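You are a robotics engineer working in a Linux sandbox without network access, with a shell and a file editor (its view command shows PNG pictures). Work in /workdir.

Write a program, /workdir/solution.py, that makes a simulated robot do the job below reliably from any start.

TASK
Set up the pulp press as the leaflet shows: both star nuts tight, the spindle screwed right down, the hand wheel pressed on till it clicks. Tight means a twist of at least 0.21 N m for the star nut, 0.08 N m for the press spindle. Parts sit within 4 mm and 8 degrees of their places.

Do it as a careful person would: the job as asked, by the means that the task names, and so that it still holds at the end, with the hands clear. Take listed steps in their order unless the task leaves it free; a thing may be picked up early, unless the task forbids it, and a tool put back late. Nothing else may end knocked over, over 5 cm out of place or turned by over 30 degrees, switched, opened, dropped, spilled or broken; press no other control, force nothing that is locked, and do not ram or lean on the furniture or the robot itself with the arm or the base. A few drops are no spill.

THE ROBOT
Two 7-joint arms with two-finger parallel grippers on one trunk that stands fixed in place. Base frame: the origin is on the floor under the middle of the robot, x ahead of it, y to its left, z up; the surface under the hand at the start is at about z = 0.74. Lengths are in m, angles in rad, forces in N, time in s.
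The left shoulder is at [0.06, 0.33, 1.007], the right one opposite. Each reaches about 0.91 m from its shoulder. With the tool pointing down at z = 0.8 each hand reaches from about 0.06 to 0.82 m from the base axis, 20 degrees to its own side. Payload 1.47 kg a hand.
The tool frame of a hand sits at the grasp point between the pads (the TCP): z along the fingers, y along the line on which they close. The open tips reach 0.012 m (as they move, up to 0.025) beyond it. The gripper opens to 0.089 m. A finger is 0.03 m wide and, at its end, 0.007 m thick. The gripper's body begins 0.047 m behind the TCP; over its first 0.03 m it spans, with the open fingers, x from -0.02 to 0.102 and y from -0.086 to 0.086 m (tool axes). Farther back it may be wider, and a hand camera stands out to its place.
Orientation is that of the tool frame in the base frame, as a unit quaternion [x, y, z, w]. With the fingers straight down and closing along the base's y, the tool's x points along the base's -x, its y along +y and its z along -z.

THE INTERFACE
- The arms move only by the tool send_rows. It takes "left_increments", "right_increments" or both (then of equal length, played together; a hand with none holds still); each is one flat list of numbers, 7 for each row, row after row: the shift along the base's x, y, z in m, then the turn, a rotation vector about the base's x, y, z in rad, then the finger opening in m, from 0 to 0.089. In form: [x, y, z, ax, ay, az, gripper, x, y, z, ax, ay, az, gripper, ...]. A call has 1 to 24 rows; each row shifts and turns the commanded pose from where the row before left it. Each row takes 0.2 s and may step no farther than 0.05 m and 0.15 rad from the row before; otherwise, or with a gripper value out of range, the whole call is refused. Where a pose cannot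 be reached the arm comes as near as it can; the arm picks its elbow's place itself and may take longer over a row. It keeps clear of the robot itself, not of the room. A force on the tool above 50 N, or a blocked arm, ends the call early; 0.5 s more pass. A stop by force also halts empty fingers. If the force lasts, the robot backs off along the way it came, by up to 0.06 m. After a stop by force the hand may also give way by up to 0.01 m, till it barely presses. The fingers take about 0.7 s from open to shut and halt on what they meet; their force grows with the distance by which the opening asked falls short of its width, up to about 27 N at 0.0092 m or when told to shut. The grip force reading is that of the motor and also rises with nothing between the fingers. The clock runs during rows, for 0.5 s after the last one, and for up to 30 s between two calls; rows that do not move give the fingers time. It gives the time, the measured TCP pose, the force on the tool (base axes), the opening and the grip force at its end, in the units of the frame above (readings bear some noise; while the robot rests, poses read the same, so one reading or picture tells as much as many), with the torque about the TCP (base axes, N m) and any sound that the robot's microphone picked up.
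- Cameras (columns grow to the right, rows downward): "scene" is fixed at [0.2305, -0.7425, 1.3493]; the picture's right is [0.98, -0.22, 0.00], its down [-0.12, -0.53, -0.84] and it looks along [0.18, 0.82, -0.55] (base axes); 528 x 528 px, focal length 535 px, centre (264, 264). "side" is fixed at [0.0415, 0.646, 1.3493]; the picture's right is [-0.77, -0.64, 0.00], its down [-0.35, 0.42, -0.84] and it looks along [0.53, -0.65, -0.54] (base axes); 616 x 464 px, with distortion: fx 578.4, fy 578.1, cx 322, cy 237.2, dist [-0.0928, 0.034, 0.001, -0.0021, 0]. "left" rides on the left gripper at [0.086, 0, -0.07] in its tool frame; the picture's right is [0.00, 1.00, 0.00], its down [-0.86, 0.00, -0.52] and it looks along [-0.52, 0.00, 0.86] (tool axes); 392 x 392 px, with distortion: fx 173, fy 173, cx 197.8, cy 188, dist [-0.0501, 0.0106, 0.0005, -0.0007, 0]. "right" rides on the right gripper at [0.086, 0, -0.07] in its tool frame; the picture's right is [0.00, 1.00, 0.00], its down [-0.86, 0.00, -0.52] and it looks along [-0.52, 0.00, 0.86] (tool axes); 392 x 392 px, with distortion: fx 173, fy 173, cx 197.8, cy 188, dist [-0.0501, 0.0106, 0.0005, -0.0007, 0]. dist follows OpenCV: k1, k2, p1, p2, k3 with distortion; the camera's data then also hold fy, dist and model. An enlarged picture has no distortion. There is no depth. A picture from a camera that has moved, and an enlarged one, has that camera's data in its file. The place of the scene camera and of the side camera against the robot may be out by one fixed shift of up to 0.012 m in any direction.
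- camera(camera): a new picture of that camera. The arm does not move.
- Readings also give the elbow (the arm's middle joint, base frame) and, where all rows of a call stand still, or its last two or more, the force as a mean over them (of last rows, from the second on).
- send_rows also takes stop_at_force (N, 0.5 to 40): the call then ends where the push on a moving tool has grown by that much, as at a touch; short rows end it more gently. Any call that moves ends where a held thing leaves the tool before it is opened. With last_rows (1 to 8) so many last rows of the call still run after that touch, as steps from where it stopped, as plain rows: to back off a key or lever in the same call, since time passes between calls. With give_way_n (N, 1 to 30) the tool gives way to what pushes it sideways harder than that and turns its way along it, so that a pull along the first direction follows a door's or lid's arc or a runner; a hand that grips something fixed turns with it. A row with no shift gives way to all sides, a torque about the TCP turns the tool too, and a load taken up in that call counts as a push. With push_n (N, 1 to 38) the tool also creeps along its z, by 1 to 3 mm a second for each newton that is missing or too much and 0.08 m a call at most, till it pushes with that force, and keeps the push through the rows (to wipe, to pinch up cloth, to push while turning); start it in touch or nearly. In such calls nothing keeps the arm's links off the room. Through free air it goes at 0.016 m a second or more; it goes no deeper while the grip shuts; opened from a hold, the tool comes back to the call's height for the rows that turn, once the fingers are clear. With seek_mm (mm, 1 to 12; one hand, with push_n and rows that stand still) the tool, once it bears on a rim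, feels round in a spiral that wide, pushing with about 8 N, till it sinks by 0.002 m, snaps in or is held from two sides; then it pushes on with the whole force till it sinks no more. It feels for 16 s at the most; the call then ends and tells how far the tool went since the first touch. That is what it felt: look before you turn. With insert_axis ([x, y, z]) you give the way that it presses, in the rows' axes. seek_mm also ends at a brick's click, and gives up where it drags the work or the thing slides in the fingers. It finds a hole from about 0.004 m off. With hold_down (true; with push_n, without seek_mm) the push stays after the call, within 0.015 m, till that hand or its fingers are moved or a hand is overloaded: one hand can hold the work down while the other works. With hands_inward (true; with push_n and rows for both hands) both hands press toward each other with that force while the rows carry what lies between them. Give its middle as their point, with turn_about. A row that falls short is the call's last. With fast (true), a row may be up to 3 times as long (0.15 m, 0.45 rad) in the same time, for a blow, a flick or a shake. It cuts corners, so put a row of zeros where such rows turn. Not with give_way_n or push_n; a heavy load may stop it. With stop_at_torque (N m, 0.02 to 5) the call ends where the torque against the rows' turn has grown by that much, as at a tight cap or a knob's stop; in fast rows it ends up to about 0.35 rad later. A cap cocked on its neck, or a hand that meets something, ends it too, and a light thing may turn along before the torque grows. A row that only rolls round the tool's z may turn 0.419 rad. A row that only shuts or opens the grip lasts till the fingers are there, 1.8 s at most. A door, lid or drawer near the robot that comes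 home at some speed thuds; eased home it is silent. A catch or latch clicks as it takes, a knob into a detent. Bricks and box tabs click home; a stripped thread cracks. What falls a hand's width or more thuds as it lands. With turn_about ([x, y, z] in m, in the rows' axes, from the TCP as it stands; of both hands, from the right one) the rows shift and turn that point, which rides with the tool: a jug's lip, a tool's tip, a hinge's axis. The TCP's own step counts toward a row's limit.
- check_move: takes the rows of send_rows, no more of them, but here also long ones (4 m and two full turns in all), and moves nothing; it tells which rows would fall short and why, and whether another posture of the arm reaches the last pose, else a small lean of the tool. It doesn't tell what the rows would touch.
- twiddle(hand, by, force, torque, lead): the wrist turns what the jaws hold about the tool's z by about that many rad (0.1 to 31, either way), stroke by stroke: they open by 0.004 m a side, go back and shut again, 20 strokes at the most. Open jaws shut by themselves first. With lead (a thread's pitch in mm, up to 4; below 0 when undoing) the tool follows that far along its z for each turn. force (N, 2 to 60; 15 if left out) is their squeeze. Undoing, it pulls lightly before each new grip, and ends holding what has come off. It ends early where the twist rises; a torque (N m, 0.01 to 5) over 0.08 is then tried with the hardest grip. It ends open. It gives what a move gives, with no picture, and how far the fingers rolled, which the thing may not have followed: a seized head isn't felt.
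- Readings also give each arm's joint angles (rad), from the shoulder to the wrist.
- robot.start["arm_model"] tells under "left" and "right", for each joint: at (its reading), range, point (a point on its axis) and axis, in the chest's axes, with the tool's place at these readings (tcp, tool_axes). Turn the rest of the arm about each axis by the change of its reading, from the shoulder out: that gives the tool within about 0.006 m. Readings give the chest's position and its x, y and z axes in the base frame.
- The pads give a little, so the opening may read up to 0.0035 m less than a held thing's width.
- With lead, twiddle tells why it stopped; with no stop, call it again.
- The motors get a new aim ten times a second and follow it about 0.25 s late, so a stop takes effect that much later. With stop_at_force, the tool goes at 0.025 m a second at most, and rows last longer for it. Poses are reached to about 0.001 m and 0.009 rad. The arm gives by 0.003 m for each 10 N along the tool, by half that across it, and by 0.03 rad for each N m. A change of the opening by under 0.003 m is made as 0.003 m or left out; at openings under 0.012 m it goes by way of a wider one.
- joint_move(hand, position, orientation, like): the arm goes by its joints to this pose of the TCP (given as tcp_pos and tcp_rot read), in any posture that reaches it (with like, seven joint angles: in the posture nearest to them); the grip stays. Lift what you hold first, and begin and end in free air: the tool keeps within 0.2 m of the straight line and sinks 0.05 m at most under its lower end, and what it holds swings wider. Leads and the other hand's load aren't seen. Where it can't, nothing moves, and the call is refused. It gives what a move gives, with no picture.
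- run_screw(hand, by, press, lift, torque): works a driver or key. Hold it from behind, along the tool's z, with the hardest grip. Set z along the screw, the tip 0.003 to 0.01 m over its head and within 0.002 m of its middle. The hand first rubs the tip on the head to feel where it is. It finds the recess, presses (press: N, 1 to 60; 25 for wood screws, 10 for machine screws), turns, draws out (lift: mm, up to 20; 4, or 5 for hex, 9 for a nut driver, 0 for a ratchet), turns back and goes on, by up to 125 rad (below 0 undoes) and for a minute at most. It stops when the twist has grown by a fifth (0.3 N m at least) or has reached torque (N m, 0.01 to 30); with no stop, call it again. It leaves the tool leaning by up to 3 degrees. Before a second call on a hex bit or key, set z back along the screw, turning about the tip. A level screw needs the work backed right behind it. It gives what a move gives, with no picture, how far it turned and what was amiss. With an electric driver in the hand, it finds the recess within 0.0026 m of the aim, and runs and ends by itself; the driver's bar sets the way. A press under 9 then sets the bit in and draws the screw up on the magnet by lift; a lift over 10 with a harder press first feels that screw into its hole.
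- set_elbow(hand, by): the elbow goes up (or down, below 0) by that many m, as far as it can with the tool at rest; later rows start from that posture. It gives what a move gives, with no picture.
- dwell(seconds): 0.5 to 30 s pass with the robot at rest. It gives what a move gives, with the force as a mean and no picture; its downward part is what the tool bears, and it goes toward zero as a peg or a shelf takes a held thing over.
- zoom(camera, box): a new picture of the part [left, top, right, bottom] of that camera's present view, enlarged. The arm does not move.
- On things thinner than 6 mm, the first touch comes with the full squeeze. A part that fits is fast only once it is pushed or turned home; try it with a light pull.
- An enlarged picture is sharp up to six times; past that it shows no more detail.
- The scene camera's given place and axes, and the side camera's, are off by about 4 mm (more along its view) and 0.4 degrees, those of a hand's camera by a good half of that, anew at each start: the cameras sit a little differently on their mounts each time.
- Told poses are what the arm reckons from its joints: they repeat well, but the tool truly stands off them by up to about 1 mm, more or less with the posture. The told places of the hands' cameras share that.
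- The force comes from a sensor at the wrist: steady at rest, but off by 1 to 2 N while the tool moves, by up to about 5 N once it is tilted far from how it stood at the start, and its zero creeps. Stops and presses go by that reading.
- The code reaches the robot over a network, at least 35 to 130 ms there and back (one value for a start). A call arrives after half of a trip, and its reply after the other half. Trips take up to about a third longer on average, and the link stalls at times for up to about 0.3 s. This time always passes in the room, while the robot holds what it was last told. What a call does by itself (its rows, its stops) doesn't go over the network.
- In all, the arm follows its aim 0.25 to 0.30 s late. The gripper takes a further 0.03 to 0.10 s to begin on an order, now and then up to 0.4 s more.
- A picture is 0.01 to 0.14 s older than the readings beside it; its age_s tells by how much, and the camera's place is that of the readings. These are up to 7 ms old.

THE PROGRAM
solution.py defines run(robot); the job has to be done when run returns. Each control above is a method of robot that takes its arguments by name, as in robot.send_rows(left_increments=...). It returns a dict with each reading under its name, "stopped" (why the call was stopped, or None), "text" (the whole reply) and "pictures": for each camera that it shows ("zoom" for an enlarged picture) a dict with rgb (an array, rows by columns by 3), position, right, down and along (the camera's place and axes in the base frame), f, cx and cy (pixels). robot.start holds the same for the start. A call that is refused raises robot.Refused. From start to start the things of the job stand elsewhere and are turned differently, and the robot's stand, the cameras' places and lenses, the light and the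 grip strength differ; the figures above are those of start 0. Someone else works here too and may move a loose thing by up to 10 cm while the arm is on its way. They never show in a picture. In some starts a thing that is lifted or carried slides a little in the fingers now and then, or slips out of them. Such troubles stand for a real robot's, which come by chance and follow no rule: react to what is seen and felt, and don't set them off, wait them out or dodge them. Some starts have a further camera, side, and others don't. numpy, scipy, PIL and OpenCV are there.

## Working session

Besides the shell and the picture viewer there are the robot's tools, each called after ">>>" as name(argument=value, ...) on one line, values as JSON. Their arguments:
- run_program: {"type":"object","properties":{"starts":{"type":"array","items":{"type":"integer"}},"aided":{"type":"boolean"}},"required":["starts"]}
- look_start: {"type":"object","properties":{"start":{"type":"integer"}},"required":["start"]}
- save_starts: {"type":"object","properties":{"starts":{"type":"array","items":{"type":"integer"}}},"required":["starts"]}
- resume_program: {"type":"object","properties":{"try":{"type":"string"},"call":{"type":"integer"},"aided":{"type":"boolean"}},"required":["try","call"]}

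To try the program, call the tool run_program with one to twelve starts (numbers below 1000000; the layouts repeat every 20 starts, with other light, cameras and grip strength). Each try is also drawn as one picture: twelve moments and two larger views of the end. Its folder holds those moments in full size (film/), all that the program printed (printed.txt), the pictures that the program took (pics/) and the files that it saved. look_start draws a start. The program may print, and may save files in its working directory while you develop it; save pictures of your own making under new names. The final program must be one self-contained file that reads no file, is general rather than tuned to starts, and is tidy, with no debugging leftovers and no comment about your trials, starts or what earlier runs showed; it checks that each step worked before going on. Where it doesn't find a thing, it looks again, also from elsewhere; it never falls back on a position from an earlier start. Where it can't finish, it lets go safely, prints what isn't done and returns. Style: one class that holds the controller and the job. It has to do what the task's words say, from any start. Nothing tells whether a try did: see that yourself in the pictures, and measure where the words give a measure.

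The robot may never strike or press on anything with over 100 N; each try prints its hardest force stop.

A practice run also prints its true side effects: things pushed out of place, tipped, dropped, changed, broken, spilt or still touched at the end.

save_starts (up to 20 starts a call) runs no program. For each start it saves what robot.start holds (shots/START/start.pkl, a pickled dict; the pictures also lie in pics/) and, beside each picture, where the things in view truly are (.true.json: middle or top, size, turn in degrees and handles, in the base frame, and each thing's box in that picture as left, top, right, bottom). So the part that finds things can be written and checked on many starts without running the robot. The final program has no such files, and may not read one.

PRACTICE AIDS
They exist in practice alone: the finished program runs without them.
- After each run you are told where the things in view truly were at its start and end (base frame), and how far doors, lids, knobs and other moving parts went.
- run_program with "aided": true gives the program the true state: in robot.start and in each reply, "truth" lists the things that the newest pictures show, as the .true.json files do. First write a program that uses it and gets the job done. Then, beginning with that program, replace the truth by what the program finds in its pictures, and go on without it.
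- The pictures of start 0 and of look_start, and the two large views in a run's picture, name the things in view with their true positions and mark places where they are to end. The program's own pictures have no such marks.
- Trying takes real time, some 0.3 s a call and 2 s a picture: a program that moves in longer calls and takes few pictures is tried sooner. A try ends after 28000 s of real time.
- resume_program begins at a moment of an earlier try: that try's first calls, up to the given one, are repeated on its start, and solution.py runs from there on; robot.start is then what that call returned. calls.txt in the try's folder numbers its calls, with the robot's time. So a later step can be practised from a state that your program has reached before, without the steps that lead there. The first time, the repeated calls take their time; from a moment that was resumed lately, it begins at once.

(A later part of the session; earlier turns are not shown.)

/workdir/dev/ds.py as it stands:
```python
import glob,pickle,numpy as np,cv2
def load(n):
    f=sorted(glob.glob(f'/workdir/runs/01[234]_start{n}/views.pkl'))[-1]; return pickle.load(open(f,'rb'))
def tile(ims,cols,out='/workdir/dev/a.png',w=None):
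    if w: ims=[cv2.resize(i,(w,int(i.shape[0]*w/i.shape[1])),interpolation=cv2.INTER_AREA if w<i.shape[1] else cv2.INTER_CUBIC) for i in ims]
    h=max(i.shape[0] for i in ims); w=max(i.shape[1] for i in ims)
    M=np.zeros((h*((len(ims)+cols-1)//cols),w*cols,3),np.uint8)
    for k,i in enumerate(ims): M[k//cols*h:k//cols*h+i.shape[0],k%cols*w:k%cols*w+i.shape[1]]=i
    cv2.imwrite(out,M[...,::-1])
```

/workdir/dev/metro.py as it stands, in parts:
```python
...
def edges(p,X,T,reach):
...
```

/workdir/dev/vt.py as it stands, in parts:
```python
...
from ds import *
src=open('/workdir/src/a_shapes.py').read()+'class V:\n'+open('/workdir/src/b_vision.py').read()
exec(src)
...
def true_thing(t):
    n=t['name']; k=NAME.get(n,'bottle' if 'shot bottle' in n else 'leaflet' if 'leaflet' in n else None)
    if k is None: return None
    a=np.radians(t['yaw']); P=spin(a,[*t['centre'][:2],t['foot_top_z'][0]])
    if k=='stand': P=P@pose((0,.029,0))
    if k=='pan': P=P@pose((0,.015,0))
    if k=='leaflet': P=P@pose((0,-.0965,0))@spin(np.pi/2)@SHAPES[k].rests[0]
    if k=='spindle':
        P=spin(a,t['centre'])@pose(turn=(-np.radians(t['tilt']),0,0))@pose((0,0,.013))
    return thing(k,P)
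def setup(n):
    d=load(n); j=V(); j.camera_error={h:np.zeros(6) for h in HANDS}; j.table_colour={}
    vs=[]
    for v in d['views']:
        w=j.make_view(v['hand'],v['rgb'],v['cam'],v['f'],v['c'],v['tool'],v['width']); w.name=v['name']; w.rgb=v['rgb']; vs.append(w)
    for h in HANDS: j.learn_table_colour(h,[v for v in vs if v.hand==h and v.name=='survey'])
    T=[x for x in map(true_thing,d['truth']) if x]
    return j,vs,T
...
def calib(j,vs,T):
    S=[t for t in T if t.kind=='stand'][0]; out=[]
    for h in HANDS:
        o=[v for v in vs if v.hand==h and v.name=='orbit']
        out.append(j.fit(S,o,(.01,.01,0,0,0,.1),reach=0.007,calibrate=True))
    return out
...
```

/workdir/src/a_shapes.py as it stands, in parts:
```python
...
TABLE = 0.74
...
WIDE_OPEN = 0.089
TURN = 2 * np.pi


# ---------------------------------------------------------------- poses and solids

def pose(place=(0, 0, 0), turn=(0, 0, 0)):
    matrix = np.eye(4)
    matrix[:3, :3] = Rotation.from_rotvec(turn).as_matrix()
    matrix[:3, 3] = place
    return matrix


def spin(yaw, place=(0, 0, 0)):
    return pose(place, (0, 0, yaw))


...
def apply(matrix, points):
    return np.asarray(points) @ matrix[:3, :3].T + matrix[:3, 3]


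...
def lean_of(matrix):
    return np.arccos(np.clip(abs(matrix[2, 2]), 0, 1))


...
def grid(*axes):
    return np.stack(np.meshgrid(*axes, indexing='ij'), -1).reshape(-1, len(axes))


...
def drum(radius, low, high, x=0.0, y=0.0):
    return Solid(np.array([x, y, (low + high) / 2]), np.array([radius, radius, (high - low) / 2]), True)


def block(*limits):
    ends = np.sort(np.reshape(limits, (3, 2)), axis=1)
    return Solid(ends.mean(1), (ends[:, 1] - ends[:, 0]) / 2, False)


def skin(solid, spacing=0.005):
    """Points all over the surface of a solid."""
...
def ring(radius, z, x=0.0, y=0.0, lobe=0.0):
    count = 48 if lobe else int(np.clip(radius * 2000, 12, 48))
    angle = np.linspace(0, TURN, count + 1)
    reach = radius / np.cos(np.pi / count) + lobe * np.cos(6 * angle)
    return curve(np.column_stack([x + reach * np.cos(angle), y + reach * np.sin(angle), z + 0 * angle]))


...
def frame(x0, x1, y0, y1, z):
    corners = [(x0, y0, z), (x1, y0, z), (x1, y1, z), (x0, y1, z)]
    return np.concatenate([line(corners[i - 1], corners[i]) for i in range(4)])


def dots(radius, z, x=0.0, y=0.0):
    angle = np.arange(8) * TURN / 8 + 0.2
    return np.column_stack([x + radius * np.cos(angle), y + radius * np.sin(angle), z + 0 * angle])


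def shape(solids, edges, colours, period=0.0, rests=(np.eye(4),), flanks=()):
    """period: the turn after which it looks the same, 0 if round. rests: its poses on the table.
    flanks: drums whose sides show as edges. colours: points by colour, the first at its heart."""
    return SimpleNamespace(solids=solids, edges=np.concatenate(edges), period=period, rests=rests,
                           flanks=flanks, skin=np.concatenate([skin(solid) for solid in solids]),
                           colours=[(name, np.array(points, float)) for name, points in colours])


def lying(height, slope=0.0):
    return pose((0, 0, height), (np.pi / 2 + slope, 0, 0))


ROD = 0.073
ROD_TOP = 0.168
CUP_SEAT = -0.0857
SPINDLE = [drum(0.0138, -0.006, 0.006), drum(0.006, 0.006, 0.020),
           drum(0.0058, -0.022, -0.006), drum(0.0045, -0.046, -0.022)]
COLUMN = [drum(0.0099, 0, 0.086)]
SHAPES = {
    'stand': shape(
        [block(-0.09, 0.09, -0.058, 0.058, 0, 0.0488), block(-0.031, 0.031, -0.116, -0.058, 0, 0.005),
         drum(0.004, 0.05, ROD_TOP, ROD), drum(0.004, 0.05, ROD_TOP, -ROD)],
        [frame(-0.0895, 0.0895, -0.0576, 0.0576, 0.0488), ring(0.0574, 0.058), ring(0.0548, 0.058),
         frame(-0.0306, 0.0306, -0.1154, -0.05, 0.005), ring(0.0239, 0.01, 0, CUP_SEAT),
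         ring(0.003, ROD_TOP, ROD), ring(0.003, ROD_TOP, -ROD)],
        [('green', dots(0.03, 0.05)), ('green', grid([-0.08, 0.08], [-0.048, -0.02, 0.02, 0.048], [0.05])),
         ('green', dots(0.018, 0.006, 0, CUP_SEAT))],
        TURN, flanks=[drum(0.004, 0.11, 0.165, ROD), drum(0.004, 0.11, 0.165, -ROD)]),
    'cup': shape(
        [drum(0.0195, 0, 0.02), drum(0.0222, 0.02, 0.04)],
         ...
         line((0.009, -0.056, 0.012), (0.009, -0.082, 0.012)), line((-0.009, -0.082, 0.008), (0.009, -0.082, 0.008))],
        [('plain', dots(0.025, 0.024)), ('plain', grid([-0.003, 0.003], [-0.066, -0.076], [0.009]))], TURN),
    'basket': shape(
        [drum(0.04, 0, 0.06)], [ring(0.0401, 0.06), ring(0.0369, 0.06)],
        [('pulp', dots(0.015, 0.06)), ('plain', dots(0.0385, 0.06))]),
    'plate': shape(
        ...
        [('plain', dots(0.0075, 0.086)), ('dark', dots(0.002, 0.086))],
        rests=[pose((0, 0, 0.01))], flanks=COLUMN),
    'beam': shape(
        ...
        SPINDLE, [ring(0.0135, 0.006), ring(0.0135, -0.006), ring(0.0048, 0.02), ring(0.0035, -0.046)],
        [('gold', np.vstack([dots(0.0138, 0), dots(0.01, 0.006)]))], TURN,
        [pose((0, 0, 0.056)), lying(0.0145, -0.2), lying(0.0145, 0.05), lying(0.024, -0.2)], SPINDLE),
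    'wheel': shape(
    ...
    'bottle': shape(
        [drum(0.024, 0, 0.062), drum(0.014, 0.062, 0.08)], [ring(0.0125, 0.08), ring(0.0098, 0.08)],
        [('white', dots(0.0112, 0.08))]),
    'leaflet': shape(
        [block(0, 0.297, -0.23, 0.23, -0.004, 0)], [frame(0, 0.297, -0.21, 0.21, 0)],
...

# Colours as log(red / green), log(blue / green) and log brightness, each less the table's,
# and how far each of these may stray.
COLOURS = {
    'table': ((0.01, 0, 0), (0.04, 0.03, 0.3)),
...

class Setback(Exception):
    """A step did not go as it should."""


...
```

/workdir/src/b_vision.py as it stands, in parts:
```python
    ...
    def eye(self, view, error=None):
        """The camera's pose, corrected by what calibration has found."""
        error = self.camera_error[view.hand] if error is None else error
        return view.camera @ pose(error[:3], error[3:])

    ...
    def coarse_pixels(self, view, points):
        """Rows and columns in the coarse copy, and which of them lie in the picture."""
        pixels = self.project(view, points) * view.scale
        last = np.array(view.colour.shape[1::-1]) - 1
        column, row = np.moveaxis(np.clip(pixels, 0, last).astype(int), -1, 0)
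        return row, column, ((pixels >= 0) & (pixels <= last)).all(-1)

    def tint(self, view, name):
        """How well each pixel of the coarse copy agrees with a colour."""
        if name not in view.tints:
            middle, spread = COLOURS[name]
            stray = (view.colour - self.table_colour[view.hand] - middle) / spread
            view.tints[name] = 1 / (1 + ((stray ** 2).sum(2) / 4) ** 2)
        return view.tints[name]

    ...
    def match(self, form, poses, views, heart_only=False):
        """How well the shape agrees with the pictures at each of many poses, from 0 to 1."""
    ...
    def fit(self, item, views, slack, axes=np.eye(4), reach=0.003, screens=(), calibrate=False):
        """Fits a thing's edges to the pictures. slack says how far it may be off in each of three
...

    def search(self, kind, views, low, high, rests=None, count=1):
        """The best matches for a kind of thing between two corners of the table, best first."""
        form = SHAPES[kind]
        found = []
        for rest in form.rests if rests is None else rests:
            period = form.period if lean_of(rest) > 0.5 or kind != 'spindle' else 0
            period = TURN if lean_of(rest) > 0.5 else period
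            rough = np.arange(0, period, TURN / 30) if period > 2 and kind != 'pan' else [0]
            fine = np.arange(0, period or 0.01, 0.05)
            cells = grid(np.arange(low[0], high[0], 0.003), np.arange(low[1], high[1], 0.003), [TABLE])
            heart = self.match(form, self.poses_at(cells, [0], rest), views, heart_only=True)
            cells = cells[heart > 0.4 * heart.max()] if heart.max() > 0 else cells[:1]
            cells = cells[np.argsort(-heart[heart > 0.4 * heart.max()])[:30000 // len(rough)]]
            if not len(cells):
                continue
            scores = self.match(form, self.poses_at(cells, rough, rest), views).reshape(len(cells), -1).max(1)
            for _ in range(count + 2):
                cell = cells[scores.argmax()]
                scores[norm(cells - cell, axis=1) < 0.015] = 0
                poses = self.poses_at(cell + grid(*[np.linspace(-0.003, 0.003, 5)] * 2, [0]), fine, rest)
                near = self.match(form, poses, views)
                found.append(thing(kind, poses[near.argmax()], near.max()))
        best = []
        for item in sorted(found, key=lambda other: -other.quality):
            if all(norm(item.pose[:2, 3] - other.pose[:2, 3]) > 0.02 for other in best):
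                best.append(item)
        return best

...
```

```bash
cd /workdir; ls . shots | head -40; python - <<'E'
import pickle,numpy as np,glob
np.set_printoptions(precision=3,suppress=True,linewidth=170)
for n in (0,6):
    s=pickle.load(open(f'/workdir/shots/{n}/start.pkl','rb'))
    print(list(s.keys()))
    for h in ('left','right')[:2 if n==0 else 0]:
        m=s['arm_model'][h]
        for k in m: print(h,k,np.array(m[k]).round(3).tolist())
for n in range(20):
    s=pickle.load(open(f'/workdir/shots/{n}/start.pkl','rb')); print(n,s['chest position'],s['left_tcp_pos'],s['right_tcp_pos'],s['left_tcp_rot'],s['pictures']['left']['rgb'].shape,round(s['pictures']['left']['f']))
E
cat dev/base.py | head -80; tail -30 runs/011_start0/printed.txt
```

```text
.:
dev
pics
runs
shots
solution.py
src
start0

shots:
0
1
10
11
12
13
14
15
16
17
18
19
2
3
4
5
6
7
8
9
['stopped', 'text', 'time_s', 'left_tcp_pos', 'left_tcp_rot', 'left_force', 'left_wrist_torque', 'left_gripper_width', 'left_finger_force', 'left_joint angles', 'left_elbow', 'right_tcp_pos', 'right_tcp_rot', 'right_force', 'right_wrist_torque', 'right_gripper_width', 'right_finger_force', 'right_joint angles', 'right_elbow', 'chest position', 'chest axes', 'pictures', 'arm_model']
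left at [0.69, -0.227, -0.239, 2.136, -0.057, 1.227, -2.665]
left range [[-3.054, 3.054], [-2.025, 2.059], [-3.054, 3.054], [-0.052, 3.159], [-3.054, 3.054], [-1.658, 3.107], [-3.054, 3.054]]
left point [[0.06, 0.33, 0.0], [0.06, 0.33, 0.0], [0.009, 0.372, 0.286], [0.055, 0.35, 0.297], [0.367, 0.194, 0.254], [0.367, 0.194, 0.254], [0.434, 0.159, 0.157]]
left axis [[0.0, 0.0, -1.0], [0.637, 0.771, 0.0], [0.174, -0.144, -0.974], [0.441, 0.896, -0.053], [-0.837, 0.432, 0.337], [0.459, 0.889, 0.0], [0.0, -0.0, 1.0]]
import numpy as np, cv2, pickle
from scipy.spatial.transform import Rotation as Rot
CAM_P=np.array([0.086,0,-0.07])
def down(yaw): return Rot.from_euler('z',yaw).as_matrix()@np.diag([-1.,1,-1])
def project(p,X):
    d=np.atleast_2d(X)-p['position']
    z=d@p['along']; x=d@p['right']/z; y=d@p['down']/z
    if 'dist' in p:
        k1,k2,p1,p2,k3=p['dist']; r2=x*x+y*y; g=1+r2*(k1+r2*(k2+r2*k3))
        x,y=x*g+2*p1*x*y+p2*(r2+2*x*x),y*g+p1*(r2+2*y*y)+2*p2*x*y
    return np.stack([p['cx']+p['f']*x,p['cy']+p.get('fy',p['f'])*y],-1)
class Base:
    def __init__(s,robot):
        s.robot=robot; s.r=robot.start; s.open={h:s.r[h+'_gripper_width'] for h in('left','right')}
        s.open={h:min(0.089,v+0.0003) for h,v in s.open.items()}
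        s.pics={}; s.view={}
    def pos(s,h): return np.array(s.r[h+'_tcp_pos'])
    def rot(s,h): return Rot.from_quat(s.r[h+'_tcp_rot']).as_matrix()
    def call(s,name,**k):
        r=getattr(s.robot,name)(**k)
        if 'left_tcp_pos' in r: s.r=r
        return r
    def rows(s,h,rows,**k):
        for i in range(0,len(rows),24):
            r=s.call('send_rows',**{h+'_increments':[float(v) for row in rows[i:i+24] for v in row]},**k)
            if r['stopped']: print('STOP',r['stopped']); break
        return r
    def move(s,h,p=None,R=None,turn=None,op=None,step=0.04,**k):
        if op is not None: s.open[h]=op
        d=np.zeros(3) if p is None else np.array(p)-s.pos(h)
        w=np.zeros(3) if R is None else Rot.from_matrix(R@s.rot(h).T).as_rotvec()
        if turn is not None: w=np.array([0,0,turn])
        n=max(1,int(np.ceil(max(np.linalg.norm(d)/step,np.linalg.norm(w)/0.14))))
        return s.rows(h,[[*(d/n),*(w/n),s.open[h]]]*n,**k)
    def yaw(s,h):
        R=s.rot(h); y=np.arctan2(-R[1,0],-R[0,0])
        return (y+0.3)%(2*np.pi)-0.3 if h=='left' else (y-0.3)%(2*np.pi)+0.3-2*np.pi
    def goto(s,h,p,yaw,**k):
        return s.move(h,p,turn=yaw-s.yaw(h),**k)
    def cam(s,c,name=None):
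        p=s.robot.camera(camera=c)['pictures'][c]; s.view[c]=p
        if name: s.keep(name,p,c)
        return p
    def keep(s,name,p,c):
        p=dict(p); p['cam']=c
        if c in('left','right'): p['tcp']=s.pos(c); p['R']=s.rot(c); p['q']=s.r[c+'_joint angles']; p['w']=s.r[c+'_gripper_width']
        s.pics[name]=p
    def now(s,c):
        p=dict(s.robot.start['pictures'][c])
        if c in('left','right'):
            r0=s.robot.start; R0=Rot.from_quat(r0[c+'_tcp_rot']).as_matrix(); T=s.rot(c)@R0.T
            p['position']=s.pos(c)+T@(p['position']-np.array(r0[c+'_tcp_pos']))
            for k in('right','down','along'): p[k]=T@p[k]
        return p
    def zoom(s,c,X,rad,name):
        p=s.now(c); uv=project(p,np.array(X)+rad*np.vstack([p['right'],-p['right'],p['down'],-p['down']]))
        m=(uv.min(0)+uv.max(0))/2; hw=max((uv.max(0)-uv.min(0)).max()/2,33)
        H,W=p['rgb'].shape[:2]; m=np.clip(m,hw,[W-hw,H-hw])
        z=s.robot.zoom(camera=c,box=[float(v) for v in(*(m-hw),*(m+hw))])['pictures']['zoom']
        s.keep(name,z,c); return z
    def save(s,f='pics.pkl'): pickle.dump(s.pics,open(f,'wb'))
    def show(s,h,tag=''):
        r=s.r; print(tag,'t',r['time_s'],h,r[h+'_tcp_pos'],r[h+'_tcp_rot'],'F',r[h+'_force'],'T',r[h+'_wrist_torque'],'w',r[h+'_gripper_width'],'g',r[h+'_finger_force'],r['stopped'] or '')
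class Arm:
    def __init__(s,m,chest):
        s.at=np.array(m['at']); s.w=np.array(m['axis']); s.w/=np.linalg.norm(s.w,axis=1,keepdims=True); s.p=np.array(m['point'])+chest
        s.t=np.array(m['tcp'])+chest; s.R=np.array(m['tool_axes']).T; s.lim=np.array(m['range']); s.sg=s.w[0,2]
    def fk(s,q):
        Rs=Rot.from_rotvec(s.w*(q-s.at)[:,None]).as_matrix(); R=np.eye(3); t=np.zeros(3); W=[];P=[]
        for i in range(7):
            W.append(R@s.w[i]); P.append(R@s.p[i]+t); t=t+R@(s.p[i]-Rs[i]@s.p[i]); R=R@Rs[i]
        p=R@s.t+t; W=np.array(W); return p,R@s.R,np.vstack([np.cross(W,p-np.array(P)).T,W.T])
    def ik(s,p,R):
        az=np.arctan2(*(p-s.p[0])[1::-1]); yaw=np.arctan2(-R[1,1]*0+(-R[0,1]),R[1,1])
        q=np.array([s.sg*az,0.1,0,1.9,0,1.2,(s.sg*(az-yaw))%(2*np.pi)-np.pi])
        for _ in range(40):
            a,B,J=s.fk(q); e=np.r_[p-a,Rot.from_matrix(R@B.T).as_rotvec()]; J[:,2]=0
            if np.abs(e).max()<1e-4: return q
            d=J.T@np.linalg.solve(J@J.T+1e-5*np.eye(6),e); q=q+d*min(1,0.4/np.abs(d).max())
rad=np.radians
yaw 10.2 Tz [-0.05, -0.03, 0.04, -0.05] mean -0.02 sd [0.16, 0.13] 0.0307 27.1 nut 0.901 100.0
yaw 6.3 Tz [0.05, 0.05, 0.04, 0.03] mean 0.04 sd [0.02, 0.01] 0.0307 26.7 nut 0.901 96.0
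yaw 2.2 Tz [0.11, -0.07, -0.05, 0.12] mean 0.03 sd [0.3, 0.07] 0.0307 27.0 nut 0.901 92.0
yaw -1.9 Tz [0.16, 0.11, -0.16, 0.17] mean 0.07 sd [0.32, 0.11] 0.0307 27.0 nut 0.901 88.0
yaw -5.7 Tz [-0.19, -0.21, -0.09, 0.21] mean -0.07 sd [0.23, 0.14] 0.0307 27.6 nut 0.901 85.0
yaw -9.8 Tz [-0.16, 0.15, 0.24, -0.12] mean 0.03 sd [0.3, 0.16] 0.0307 26.7 nut 0.901 81.0
yaw -13.9 Tz [-0.09, -0.08, 0.24, 0.27] mean 0.09 sd [0.21, 0.21] 0.0307 26.6 nut 0.901 77.0
yaw -17.9 Tz [0.34, 0.18, 0.07, 0.05] mean 0.16 sd [0.11, 0.02] 0.0307 26.9 nut 0.901 73.0
yaw -21.8 Tz [0.09, 0.33, 0.25, 0.07] mean 0.18 sd [0.35, 0.21] 0.0313 27.1 nut 0.901 70.0
yaw -25.9 Tz [0.11, 0.03, 0.19, 0.17] mean 0.12 sd [0.29, 0.26] 0.0313 26.9 nut 0.901 67.0
yaw -29.9 Tz [0.41, 0.1, 0.16, 0.28] mean 0.24 sd [0.28, 0.24] 0.0313 26.8 nut 0.901 64.0
yaw -33.8 Tz [0.25, 0.11, 0.15, 0.25] mean 0.19 sd [0.17, 0.19] 0.0313 26.8 nut 0.901 61.0
yaw -37.8 Tz [0.32, 0.09, 0.05, 0.16] mean 0.15 sd [0.18, 0.16] 0.0316 27.3 nut 0.901 60.0
yaw -41.8 Tz [0.24, 0.01, 0.21, -0.02] mean 0.11 sd [0.1, 0.2] 0.0316 26.7 nut 0.901 60.0
 nut 0.901 60.0
yaw -32.5 Tz [0.19, 0.32, 0.21, 0.09] mean 0.20 sd [0.32, 0.21] 0.0313 27.1 nut 0.901 60.0
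yaw -35.5 Tz [0.28, 0.25, 0.17, 0.25] mean 0.24 sd [0.05, 0.06] 0.0313 27.5 nut 0.901 59.0
yaw -38.4 Tz [0.2, 0.23, 0.08, 0.17] mean 0.17 sd [0.23, 0.25] 0.0316 27.5 nut 0.901 59.0
yaw -41.4 Tz [0.14, 0.25, 0.05, 0.16] mean 0.15 sd [0.21, 0.25] 0.0316 26.8 nut 0.901 59.0
yaw -44.2 Tz [0.13, 0.04, 0.16, 0.13] mean 0.12 sd [0.07, 0.06] 0.0316 26.9 nut 0.901 58.0
 nut 0.901 58.0
yaw -30.7 Tz [0.1, 0.02, 0.12, 0.03] mean 0.07 sd [0.16, 0.07] 0.0307 16.9 nut 0.901 58.0
yaw -33.4 Tz [0.08, 0.14, 0.13, 0.17] mean 0.13 sd [0.14, 0.16] 0.0307 16.9 nut 0.901 58.0
yaw -36.0 Tz [0.27, 0.13, 0.13, 0.12] mean 0.16 sd [0.14, 0.15] 0.0313 17.0 nut 0.901 58.0
yaw -39.3 Tz [0.22, 0.16, 0.06, 0.11] mean 0.14 sd [0.13, 0.12] 0.0316 16.3 nut 0.901 58.0
yaw -41.9 Tz [0.24, 0.18, 0.14, 0.12] mean 0.17 sd [0.07, 0.06] 0.0316 16.4 nut 0.901 58.0
tw t 969.4 [0.5129, -0.0522, 0.9184] F [-0.1, 0.7, 0.0] T [-0.08, -0.02, -0.02] w 0.0468 q [0.56, 0.25, -0.01, 1.87, -0.0, 1.02, -1.47] STOP ['fingers rolled: 0.681', 'strokes: 2', 'stopped: the twist at the wrist rose to the torque asked for']
 nut 0.901 57.0
tw t 975.7 [0.5146, -0.0521, 0.9181] F [0.1, 0.4, 0.0] T [-0.03, 0.02, -0.01] w 0.0459 q [0.54, 0.26, 0.01, 1.86, -0.0, 1.02, -0.47]  ['fingers rolled: 0.995', 'strokes: 1']
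 nut 0.901 57.0Traceback (most recent call last):
  File "<stdin>", line 8, in <module>
numpy._core._exceptions._UFuncOutputCastingError: Cannot cast ufunc 'multiply' output from dtype('float64') to dtype('bool') with casting rule 'same_kind'
```

```bash
cd /workdir; python - <<'E'
import pickle,numpy as np,glob
for n in range(20):
    s=pickle.load(open(f'/workdir/shots/{n}/start.pkl','rb')); print(n,s['chest position'],s['left_tcp_pos'],s['right_tcp_pos'],s['left_tcp_rot'],s['pictures']['left']['rgb'].shape,round(s['pictures']['left']['f']))
import sys; sys.path.insert(0,'dev')
from ds import *
d=load(0); print([(v['name'],v['rgb'].shape,round(v['f'])) for v in d['views']][:14])
E
cat runs/006_start0/solution.py 2>/dev/null | tail -40; ls runs/006_start0 runs/014_start19; tail -5 runs/014_start19/calls.txt
```

```text
0 [0.0003, 0.0001, 1.0071] [0.4345, 0.1591, 1.0148] [0.4233, -0.187, 1.022] [0.0, 1.0, 0.0, 0.0] (392, 392, 3) 173
1 [0.0, -0.0002, 1.0071] [0.3852, 0.2555, 1.0785] [0.3816, -0.0887, 1.1011] [0.002, 1.0, -0.002, 0.0] (392, 392, 3) 173
2 [0.0001, -0.0002, 1.0069] [0.4042, 0.226, 1.0993] [0.3778, -0.1034, 1.0638] [0.0, 1.0, 0.0, 0.001] (392, 392, 3) 173
3 [-0.0002, -0.0001, 1.0069] [0.4029, 0.2267, 1.0744] [0.4297, -0.1722, 1.0301] [-0.002, 1.0, -0.001, -0.001] (392, 392, 3) 173
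4 [0.0, 0.0, 1.0069] [0.4261, 0.1801, 1.0725] [0.4234, -0.1858, 1.0218] [0.0, 1.0, 0.0, 0.0] (392, 392, 3) 173
5 [0.0, -0.0003, 1.0069] [0.4329, 0.1631, 1.0058] [0.4049, -0.224, 1.0467] [0.0, 1.0, 0.0, 0.0] (392, 392, 3) 173
6 [0.0001, 0.0, 1.007] [0.4166, 0.2018, 1.0169] [0.4216, -0.1915, 1.0603] [-0.001, 1.0, -0.001, 0.001] (392, 392, 3) 173
7 [0.0001, 0.0001, 1.0071] [0.4225, 0.1895, 1.0452] [0.4344, -0.1595, 1.013] [0.0, 1.0, 0.0, 0.0] (392, 392, 3) 173
8 [0.0002, -0.0001, 1.0069] [0.4301, 0.171, 1.0577] [0.407, -0.221, 1.0526] [0.001, 1.0, 0.002, 0.0] (392, 392, 3) 173
9 [0.0001, -0.0001, 1.0071] [0.3624, 0.1485, 1.0899] [0.4014, -0.2306, 1.0691] [0.0, 1.0, 0.0, 0.0] (392, 392, 3) 173
10 [-0.0001, 0.0001, 1.0068] [0.4084, 0.2177, 1.056] [0.4332, -0.1615, 1.0372] [0.0, 1.0, 0.0, 0.0] (392, 392, 3) 173
11 [0.0001, -0.0002, 1.007] [0.3878, 0.0572, 1.0516] [0.3491, -0.3043, 1.101] [-0.001, 1.0, -0.001, -0.001] (392, 392, 3) 173
12 [0.0001, 0.0001, 1.0069] [0.3726, 0.1216, 1.1017] [0.4186, -0.1972, 1.0563] [-0.001, 1.0, 0.0, 0.0] (392, 392, 3) 173
13 [-0.0, -0.0, 1.0071] [0.4606, 0.0458, 0.9842] [0.399, -0.2333, 1.1074] [-0.001, 1.0, 0.0, 0.0] (392, 392, 3) 173
14 [0.0, 0.0, 1.0071] [0.3522, 0.1717, 1.0934] [0.4383, -0.1485, 1.037] [0.0, 1.0, 0.001, 0.0] (392, 392, 3) 173
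15 [-0.0, 0.0001, 1.007] [0.4071, 0.2198, 1.0396] [0.4459, -0.1211, 1.0396] [0.0, 1.0, 0.0, 0.0] (392, 392, 3) 173
16 [-0.0001, 0.0001, 1.0072] [0.4485, 0.1179, 1.0498] [0.4244, -0.1853, 1.058] [-0.001, 1.0, 0.0, 0.001] (392, 392, 3) 173
17 [0.0002, -0.0001, 1.0071] [0.4003, 0.361, 1.0823] [0.381, -0.0903, 1.0981] [0.0, 1.0, 0.0, 0.0] (392, 392, 3) 173
18 [-0.0, 0.0, 1.007] [0.3928, 0.2453, 1.1138] [0.3819, -0.0895, 1.088] [0.0, 1.0, 0.0, 0.0] (392, 392, 3) 173
19 [0.0001, -0.0, 1.0068] [0.4456, 0.3263, 1.01] [0.4593, -0.053, 1.1096] [0.001, 1.0, 0.002, 0.0] (392, 392, 3) 173
[('survey', (392, 392, 3), 291), ('survey', (392, 392, 3), 290), ('survey', (392, 392, 3), 291), ('survey', (392, 392, 3), 290), ('orbit', (392, 392, 3), 377), ('orbit', (392, 392, 3), 390), ('orbit', (392, 392, 3), 408), ('orbit', (392, 392, 3), 372), ('press column', (392, 392, 3), 901), ('press beam', (392, 392, 3), 270), ('star nut', (392, 392, 3), 1017), ('press spindle', (392, 392, 3), 581), ('press spindle', (392, 392, 3), 549), ('hand wheel', (392, 392, 3), 562)]
        T=[t for t in s.r['truth'] if t['name']==name]
        return min(T,key=lambda t:np.hypot(t['centre'][0]-near[0],t['centre'][1]-near[1]))
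    def pick(b,h,xy,z,yaw,op,name,up=0.96,tr=None):
        b.jm(h,[*xy,up],down(yaw)); b.say(h,name+' jm')
        if tr:
            b.call('camera',camera=h); b.r['truth']=b.robot.camera(camera=h)['truth']; xy=b.truth(tr,xy)['centre'][:2]; print(xy)
        b.to(h,[*xy,z+0.04],down(yaw),op=op); b.to(h,[*xy,z+0.04],down(yaw)); b.move(h,[*xy,z],step=0.01)
        b.move(h,op=0.0); b.say(h,name+' grip'); b.move(h,[*xy,z+0.06],step=0.015); b.move(h,[*xy,up])
    def put(b,h,xy,z,yaw,op,name,up=0.96,above=0.02):
        b.to(h,[*xy,up],down(yaw)); b.to(h,[*xy,z+above],down(yaw));b.to(h,[*xy,z+above],down(yaw))
        b.move(h,[*xy,z-0.006],stop_at_force=7,step=0.003); b.say(h,name+' put want %.4f'%z)
        if op: b.move(h,op=op); b.move(h,[*xy,up])
def run(robot):
    b=Job(robot); pick,put=b.pick,b.put; h='right'
    if not b.r.get('pictures') or 'right' not in b.r['pictures']:
        b.r=dict(b.r); 
    S=np.array([0.513,0.020]); sy=rad(-89.7); ex=np.array([np.cos(sy),np.sin(sy)]); ey=np.array([-ex[1],ex[0]])
    b.call('dwell',seconds=0.5); b.open[h]=0.047
    def zoom(c,X,r,name):
        p=robot.camera(camera=c)['pictures'][c]; uv=project(p,np.array(X)+r*np.vstack([p['right'],-p['right'],p['down'],-p['down']]))
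        m=(uv.min(0)+uv.max(0))/2; hw=max((uv.max(0)-uv.min(0)).max()/2,33)
        b.keep(name,robot.zoom(camera=c,box=[float(v) for v in(*(m-hw),*(m+hw))])['pictures']['zoom'],c)
    b.move(h,op=0); b.say(h,'grip')
    for k in range(10):
        b.rows(h,[[0,0,0,0,0,-0.01,0]]+[[0]*7]*3); b.say(h,'turn')
        if abs(b.r[h+'_wrist_torque'][2])>0.3: break
    b.move(h,op=0.05); b.move(h,b.pos(h)+[0,0,0.06])
    pick(h,[0.353,-0.228],0.767,rad(-83),0.05,'nut'); put(h,S-0.073*ex,0.925,rad(0),0,'nut',above=0.02)
    # own strokes
    for k in range(10):
        z=b.pos(h)[2]; n=13; a=np.radians(300)/n
        b.rows(h,[[0,0,-0.00125*a/6.283,0,0,-a,0]]*n,stop_at_torque=0.15); b.say(h,'stroke')
        if b.r['stopped']: break
        b.rows(h,[[0,0,0,0,0,0,0.042]]+[[0,0,0,0,0,a,0.042]]*n+[[0,0,0,0,0,0,0.042]]*2+[[0]*7]); b.say(h,'back')
    for k in range(12):
        b.rows(h,[[0,0,0,0,0,-0.02,0]]+[[0]*7]*3); b.say(h,'turn')
        if abs(b.r[h+'_wrist_torque'][2])>0.3: break
    b.move(h,op=0.05); b.move(h,b.pos(h)+[0,0,0.06])
    zoom('side',[*S,0.88],0.1,'side0')
    b.save()
runs/006_start0:
calls.txt
film
film.png
pics
pics.pkl
printed.txt
solution.py

runs/014_start19:
calls.txt
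film
film.png
pics
printed.txt
solution.py
views.pkl
85 117.3 s joint_move
86 118.7 s send_rows
87 119.6 s send_rows
88 119.7 s zoom
89 121.2 s send_rows
```

```bash
cd /workdir/dev; cat > t9.py <<'E'
from vt import *
ims=[]
for n in map(int,sys.argv[1].split(',')):
    j,vs,T=setup(n); sv=[v for v in vs if v.name in('survey','orbit')]
    xs,ys,zs=np.arange(.15,.95,.008),np.arange(-.6,.55,.008),np.arange(TABLE+.005,1.0,.01)
    G=grid(xs,ys,zs); free=np.zeros(len(G),bool); t0=time.time()
    for v in sv:
        r,c,ins=j.coarse_pixels(v,G); m=cv2.erode(j.tint(v,'table').astype(np.float32),np.ones((3,3)))>.5
        free|=ins&m[r,c]
    H=np.cumprod(~free.reshape(len(xs),len(ys),-1),axis=2).sum(2)*.01
    im=cv2.applyColorMap(np.uint8(np.clip(H/.2,0,1)*255),cv2.COLORMAP_TURBO)[...,::-1].copy(); im=cv2.resize(im,None,fx=4,fy=4,interpolation=cv2.INTER_NEAREST)
    for t in T:
        for p in apply(t.pose,t.shape.edges[:,0]): cv2.circle(im,(int((p[1]+.604)/.002),int((p[0]-.146)/.002)),0,(255,255,255),-1)
    ims.append(im[::-1,::-1]); print(time.time()-t0)
tile(ims,3)
E
python t9.py 0,1,5,6,11,13
```

```text
0.48679113388061523
0.4153101444244385
0.461134672164917
0.40445709228515625
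0.3948531150817871
0.432589054107666
```

View /workdir/dev/a.png

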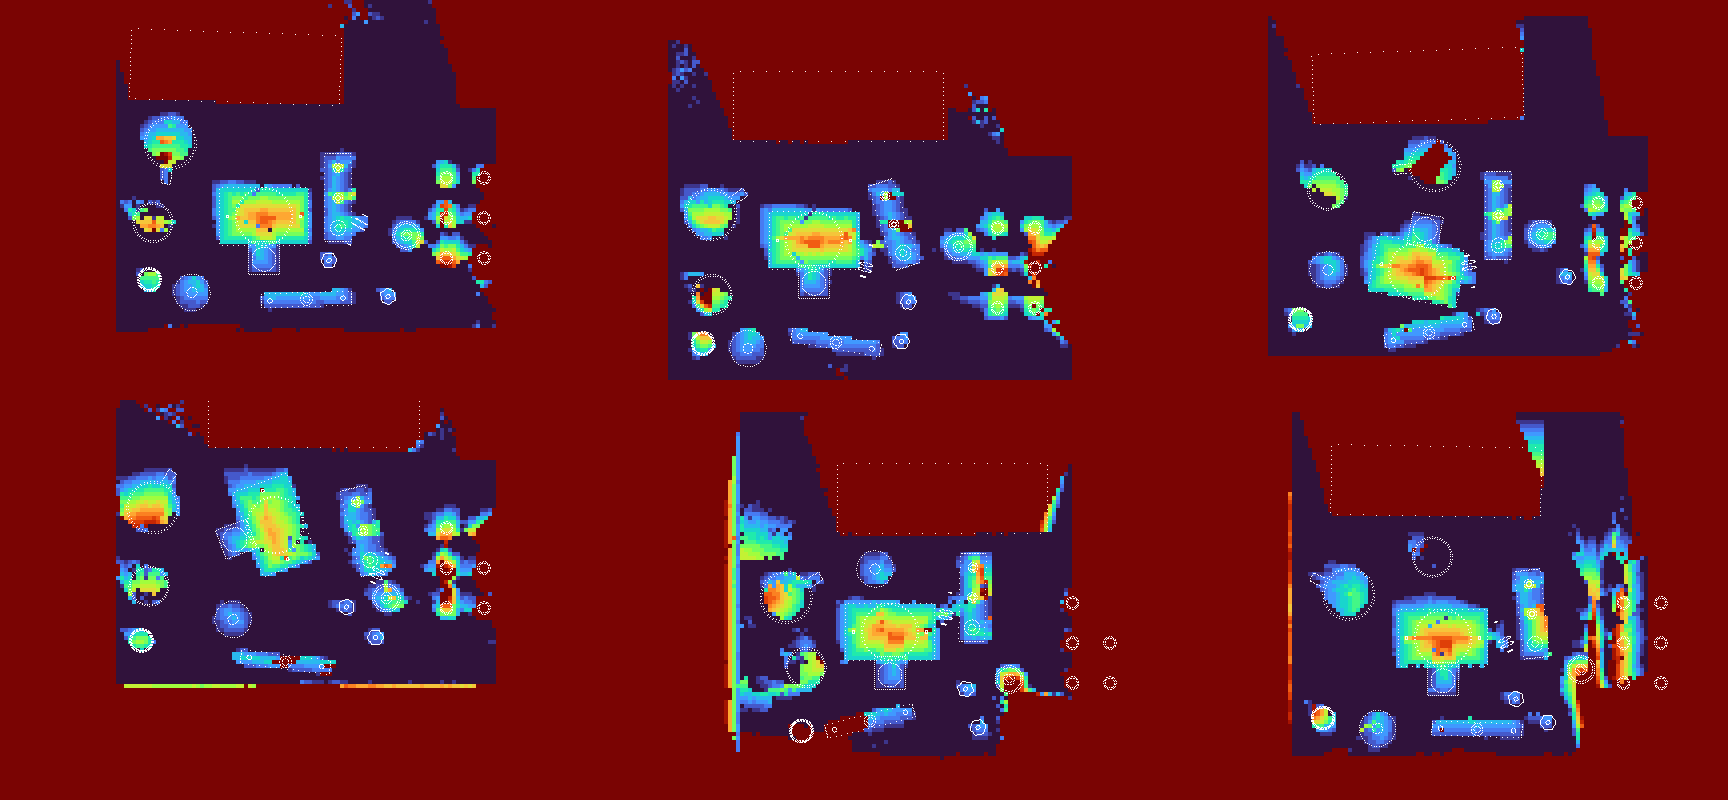

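```bash
cd /workdir
python - <<'E'
p='/workdir/src/a_shapes.py'; s=open(p).read()
a=s.index("    'leaflet': shape("); b=s.index("}\n\n# Colours")
s=s[:a]+s[b:]
a=s.index("def shape(solids"); b=s.index("def lying(")
s=s[:a]+'''def shape(solids, edges, colours, period=0.0, rests=(np.eye(4),), flanks=(), hollow=0.0):
    """period: the turn after which it looks the same, 0 if round. rests: its poses on the table.
    flanks: drums whose sides show as edges. colours: points by colour, the first at its heart.
    hollow: how deep the first solid is open from above."""
    skins = [skin(solid) for solid in solids]
    lid = (norm(skins[0][:, :2], axis=1) < solids[0].half[0] - 0.004) & (skins[0][:, 2] > hollow)
    skins[0][lid, 2] -= hollow
    return SimpleNamespace(solids=solids, edges=np.concatenate(edges), period=period, rests=rests,
                           flanks=flanks, skin=np.concatenate(skins),
                           colours=[(name, np.array(points, float)) for name, points in colours])


'''+s[b:]
s=s.replace('''[('pulp', dots(0.015, 0.06)), ('plain', dots(0.0385, 0.06))]),''','''[('pulp', dots(0.015, 0.06)), ('plain', dots(0.0385, 0.06))], hollow=0.02),''')
s=s.replace('''[-0.066, -0.076], [0.009]))], TURN),''','''[-0.066, -0.076], [0.009]))], TURN,
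        hollow=0.02),''')
s=s.replace('''COLUMN = [drum(0.0099, 0, 0.086)]
''','''COLUMN = [drum(0.0099, 0, 0.086)]
RODS = [drum(0.004, 0.05, ROD_TOP, x) for x in (ROD, -ROD)]
ROD_ENDS = [ring(0.003, ROD_TOP, x) for x in (ROD, -ROD)]
ROD_FLANKS = [drum(0.004, 0.11, 0.165, x) for x in (ROD, -ROD)]
''')
a=s.index("    'stand': shape("); b=s.index("    'cup': shape(")
s=s[:a]+'''    'stand': shape(
        [block(-0.09, 0.09, -0.058, 0.058, 0, 0.0488), block(-0.031, 0.031, -0.116, -0.058, 0, 0.005)] + RODS,
        [frame(-0.0895, 0.0895, -0.0576, 0.0576, 0.0488), ring(0.0574, 0.058), ring(0.0548, 0.058),
         frame(-0.0306, 0.0306, -0.1154, -0.05, 0.005), ring(0.0239, 0.01, 0, CUP_SEAT)] + ROD_ENDS,
        [('green', dots(0.03, 0.05)), ('green', grid([-0.08, 0.08], [-0.048, -0.02, 0.02, 0.048], [0.05])),
         ('green', dots(0.018, 0.006, 0, CUP_SEAT))], TURN, flanks=ROD_FLANKS),
    'rods': shape(RODS, ROD_ENDS, [], TURN, flanks=ROD_FLANKS),
'''+s[b:]
s=s.replace("rests=[pose((0, 0, 0.01))], flanks=COLUMN)","rests=[pose((0, 0, 0.01)), pose()], flanks=COLUMN)")
s=s.replace('''[('gold', np.vstack([dots(0.0138, 0), dots(0.01, 0.006)]))], TURN,
        [pose((0, 0, 0.056)), lying(0.0145, -0.2), lying(0.0145, 0.05), lying(0.024, -0.2)], SPINDLE),''','''[('gold', np.vstack([dots(0.0138, 0), dots(0.01, 0.006)]))], flanks=SPINDLE,
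        rests=[pose((0, 0, 0.056)), lying(0.0145, -0.22), lying(0.014, 0.02), lying(0.0245, -0.22)]),''')
s=s.replace("[drum(0.024, 0, 0.062), drum(0.014, 0.062, 0.08)]","[drum(0.0245, 0, 0.064), drum(0.014, 0.064, 0.08)]")
s=s[:s.index("class Setback")]+'''# How a part is taken: its width, how far above its foot the pads reach down, and the places and
# directions on it (x, y, yaw) where the fingers may close.
Hold = namedtuple('Hold', 'width reach sites')
ALL_ROUND = grid([0], [0], np.arange(24) * TURN / 24)
HOLDS = {
    'cup': Hold(0.0473, 0.016, ALL_ROUND),
    'pan': Hold(0.0047, 0.0105, [(-0.0505 * np.sin(angle), 0.0505 * np.cos(angle), angle + flip)
                                 for angle in np.linspace(-0.4, 0.4, 5) for flip in (0, np.pi)]),
    'basket': Hold(0.0797, 0.033, ALL_ROUND),
    'plate': Hold(0.022, 0.013, ALL_ROUND),
    'column': Hold(0.0188, 0.058, ALL_ROUND),
    'beam': Hold(0.0279, 0.003, grid([0], [0], [0, np.pi])),
    'nut': Hold(0.031, 0.003, ALL_ROUND[::2]),
    'spindle': Hold(0.0276, -0.007, ALL_ROUND),
    'wheel': Hold(0.0577, 0.003, ALL_ROUND),
}

# A step of the leaflet: the part, the thing it goes onto, its seat in that thing's frame, the
# height over the seat at which the two can first touch, and the height from which both are seen.
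Step = namedtuple('Step', 'kind host seat entry sight')
STEPS = [
    Step('cup', 'stand', (0, CUP_SEAT, 0.005), 0.045, 0.07),
    Step('pan', 'stand', (0, 0, 0.05), 0.008, 0.05),
    Step('basket', 'pan', (0, 0, 0.004), 0.02, 0.06),
    Step('plate', 'basket', (0, 0, 0.04), 0.02, 0.06),
    Step('column', 'rods', (ROD, 0, 0.05), 0.118, 0.146),
    Step('column', 'rods', (-ROD, 0, 0.05), 0.118, 0.146),
    Step('beam', 'rods', (0, 0, 0.136), 0.032, 0.062),
    Step('nut', 'rods', (ROD, 0, 0.159), 0.009, 0.04),
    Step('nut', 'rods', (-ROD, 0, 0.159), 0.009, 0.04),
    Step('spindle', 'beam', (0, 0, 0.045), 0.02, 0.05),
    Step('wheel', 'spindle', (0, 0, 0.009), 0.011, 0.07),
]

# The things to find at the start and how many of each, the most striking first.
STOCK = {'basket': 1, 'wheel': 1, 'pan': 1, 'plate': 1, 'peg board': 1, 'beam': 1, 'cup': 1,
         'bottle': 6, 'column': 2, 'nut': 2, 'spindle': 1}


class Setback(Exception):
    """A step did not go as it should."""


def thing(kind, place, quality=1.0):
    return SimpleNamespace(kind=kind, shape=SHAPES[kind], pose=place, quality=quality, placed=False)


def surface(item):
    return apply(item.pose, item.shape.skin)
'''
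open(p,'w').write(s)

p='/workdir/src/b_vision.py'; s=open(p).read()
s=s[:s.index("    def search(self")]+'''    def search(self, kind, views, low, high, rests, count):
        """Rough poses at which a kind of thing may lie between two corners of the table, best first."""
        form = SHAPES[kind]
        cells = grid(np.arange(low[0], high[0], 0.003), np.arange(low[1], high[1], 0.003), [TABLE])
        found = []
        for rest in rests:
            period = TURN if lean_of(rest) > 0.5 else form.period
            rough = np.arange(0, period, TURN / 30) if period > 2 and kind != 'pan' else [0]
            fine = np.arange(0, period or 0.01, 0.05)
            heart = self.match(form, self.poses_at(cells, [0], rest), views, heart_only=True)
            order = np.argsort(-heart)[:30000 // len(rough)]
            likely = cells[order[heart[order] >= max(0.4 * heart.max(), 0.05)]]
            if not len(likely):
                continue
            scores = self.match(form, self.poses_at(likely, rough, rest), views).reshape(len(likely), -1).max(1)
            for _ in range(count):
                if scores.max() > 0.15:
                    cell = likely[scores.argmax()]
                    scores[norm(likely - cell, axis=1) < 0.015] = 0
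                    poses = self.poses_at(cell + grid(*[np.linspace(-0.003, 0.003, 5)] * 2, [0]), fine, rest)
                    near = self.match(form, poses, views)
                    found.append(thing(kind, poses[near.argmax()], near.max()))
        return sorted(found, key=lambda item: -item.quality)

    @staticmethod
    def poses_at(places, yaws, rest):
        poses = np.tile([spin(yaw) @ rest for yaw in yaws], (len(places), 1, 1, 1))
        poses[..., :3, 3] += places[:, None]
        return poses.reshape(-1, 4, 4)

    def screens(self, *apart):
        """The things that may hide others."""
        return [(item.pose, item.shape.solids) for item in self.things if not any(item is own for own in apart)]

    def confirm(self, guess, views, apart=None):
        """Fits a thing that rests on something, and rates it by both its edges and its colours."""
        loose = lean_of(guess.pose) > 0.5
        slack = (0.003, 0.003, 0.002, 0.1, 0.1, 0.1) if loose else (0.003, 0.003, 0, 0, 0, 0.1)
        seen = self.fit(guess, views, slack, screens=self.screens(apart))
        seen.quality = np.sqrt(seen.quality * self.match(seen.shape, seen.pose[None], views)[0])
        return seen

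    def taken(self, guess, apart):
        """Whether a supposed thing would be inside or over one that is known."""
        heart = apply(guess.pose, guess.shape.colours[0][1]).mean(0)
        for other in self.things:
            if other is not apart and (other.kind != 'peg board' or guess.kind not in ('column', 'spindle', 'nut')):
                if norm(surface(other)[:, :2] - heart[:2], axis=1).min() < 0.006:
                    return True
        return False

    def find(self, kind, views, low, high, count=1, apart=None):
        """Things of a kind in the pictures that are not known ones, the surest first."""
        guesses = self.search(kind, views, low, high, SHAPES[kind].rests, 2 * count + 4)
        guesses = [guess for guess in guesses if not self.taken(guess, apart)][:2 * count + 6]
        found = []
        for seen in sorted((self.confirm(guess, views, apart) for guess in guesses), key=lambda item: -item.quality):
            if all(norm((seen.pose - other.pose)[:2, 3]) > 0.02 for other in found):
                found.append(seen)
        return found[:count]

    def map_clutter(self, views):
        """For each cell of the table, how high something unknown may stand there: the space through
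        which the bare table was seen is free."""
        levels = np.arange(TABLE + 0.005, 1.0, 0.01)
        cells = grid(*[np.arange(size) for size in MAP_SIZE]) * MAP_CELL + MAP_CORNER
        space = np.column_stack([cells.repeat(len(levels), 0), np.tile(levels, len(cells))])
        free = np.zeros(len(space), bool)
        for view in views:
            row, column, inside = self.coarse_pixels(view, space)
            bare = cv2.erode(self.tint(view, 'table').astype(np.float32), np.ones((3, 3))) > 0.5
            free |= inside & bare[row, column]
        height = 0.01 * np.cumprod(~free.reshape(len(cells), -1), axis=1).sum(1)
        known = cKDTree(np.concatenate([surface(item)[:, :2] for item in self.things]))
        height[known.query(cells, distance_upper_bound=0.015)[0] < 1] = 0
        self.clutter = height.reshape(MAP_SIZE)

    def clutter_at(self, points):
        cell = np.clip(np.round((points[..., :2] - MAP_CORNER) / MAP_CELL), 0, np.subtract(MAP_SIZE, 1)).astype(int)
        return self.clutter[cell[..., 0], cell[..., 1]]

'''
open(p,'w').write(s)
p='/workdir/src/a_shapes.py'; s=open(p).read()
s=s.replace("from scipy.spatial.transform import Rotation","from scipy.spatial import cKDTree\nfrom scipy.spatial.transform import Rotation")
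s=s.replace("TURN = 2 * np.pi\n","TURN = 2 * np.pi\nMAP_CORNER, MAP_CELL, MAP_SIZE = np.array([0.15, -0.6]), 0.008, (100, 150)\nWORK_AREA = (0.2, -0.55), (0.9, 0.55)\n")
open(p,'w').write(s)
E
cat > dev/t10.py <<'E'
from vt import *
import collections,pickle
R=collections.defaultdict(list); tm=collections.Counter(); out={}
mid=lambda t: apply(t.pose,[0,0,-.013]) if t.kind=='spindle' else t.pose[:3,3]
for n in (range(20) if len(sys.argv)<2 else map(int,sys.argv[1].split(','))):
    j,vs,T=setup(n); sv=[v for v in vs if v.name in('survey','orbit')]; j.things=[calib(j,vs,T)[0]]
    for k,c in STOCK.items():
        tr=[t for t in T if t.kind==k]; t0=time.time()
        f=j.find(k,sv,*WORK_AREA,count=c+1); tm[k]+=time.time()-t0
        e=[min(norm((mid(x)-mid(t))) for t in tr) for x in f]
        good=[x.quality for x,d in zip(f,e) if d<.006]; bad=[x.quality for x,d in zip(f,e) if d>=.006]
        R[k].append(f"{min(good+[1])*100:.0f}{'' if len(good)==len(tr) else '(%d)'%len(good)}/{max(bad+[0])*100:.0f}")
        if k=='spindle':
            hv=[v for v in vs if v.name=='press spindle']; g=j.find(k,hv,mid(tr[0])[:2]-.04,mid(tr[0])[:2]+.04)
            if g: print(n,'spindle q %.2f'%g[0].quality,'err',((mid(g[0])-mid(tr[0]))*1000).round(1),'tilt',np.degrees(np.arccos(g[0].pose[2,2])).round(1),np.degrees(np.arccos(tr[0].pose[2,2])).round(1),g[0].pose[2,3].round(4)); f=g
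        j.things+=[x for x in f[:c] if x.quality>.45]
    j.map_clutter(sv)
    out[n]=dict(things=[(t.kind,t.pose) for t in T if t.kind!='spindle']+[('spindle',f[0].pose)],clutter=j.clutter)
for k,r in R.items(): print(k,round(tm[k]/len(r),1),' '.join(r))
pickle.dump(out,open('worlds%s.pkl'%''.join(sys.argv[1:])[:1],'wb'))
E
cd dev; sed -i "s/'leaflet' if 'leaflet' in n else None/None/" vt.py; export OMP_NUM_THREADS=1 OPENBLAS_NUM_THREADS=1; (python t10.py 0,1,2,3,4,5,6,7,8,9 > o1.txt 2>&1 &) ; python t10.py 10,11,12,13,14,15,16,17,18,19 > o2.txt 2>&1; sleep 20; cat o1.txt o2.txt
```

```text
10 spindle q 0.74 err [0.2 0.4 0.9] tilt 78.4 77.0 0.7555
11 spindle q 0.59 err [-1.3 -0.5 -0.4] tilt 81.2 77.0 0.7536
12 spindle q 0.61 err [-0.6 -1.1 -1. ] tilt 82.1 85.0 0.7538
13 spindle q 0.64 err [0.2 1.6 0.6] tilt 78.6 77.0 0.7552
14 spindle q 0.70 err [-0.2  1.6  0.9] tilt 80.0 77.0 0.7552
15 spindle q 0.51 err [-1.3  0.1  0.8] tilt 79.1 77.0 0.7552
16 spindle q 0.67 err [-0.2  0.8  0.3] tilt 78.4 77.0 0.7649
17 spindle q 0.66 err [ 0.2  0.5 -0.9] tilt 77.3 77.0 0.764
18 spindle q 0.65 err [ 1.1 -0.2  0.1] tilt 78.1 77.0 0.7548
19 spindle q 0.69 err [-0.1 -0.4  0.8] tilt 77.8 77.0 0.7556
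basket 1.5 78/26 64/0 77/32 63/0 80/27 74/31 77/29 79/27 70/24 90/29
wheel 1.6 75/0 58/25 55/0 57/23 80/23 60/23 62/21 86/21 65/22 76/0
pan 3.1 76/34 70/35 73/37 70/40 79/36 76/38 68/44 82/36 73/39 74/37
plate 2.1 79/38 69/43 59/40 61/46 73/44 77/45 71/38 84/42 68/44 67/40
peg board 4.1 60/32 52/35 61/32 57/29 69/37 61/42 55/29 100(0)/48 72/39 58/40
beam 3.2 62/30 62/29 62/28 56/35 72/31 61/33 61/33 100(0)/31 53/32 61/32
cup 2.8 59/42 59/47 70/46 58/49 67/53 59/50 67/46 48/42 63/44 60/48
bottle 3.8 82/94 100(0)/66 77/91 58(2)/65 75/71 69/58 71(5)/55 81/60 74/58 70/52
column 5.1 65/43 62/37 66/43 64/46 71/40 68(1)/44 61/53 100(0)/47 100(0)/48 62(1)/45
nut 2.9 63/51 45/40 70/48 61/27 77/44 54/43 72/38 70/46 68/37 56/46
spindle 9.9 63/0 44/34 59/37 53/36 64/53 100(0)/52 68/34 76/53 60/44 63/55
```

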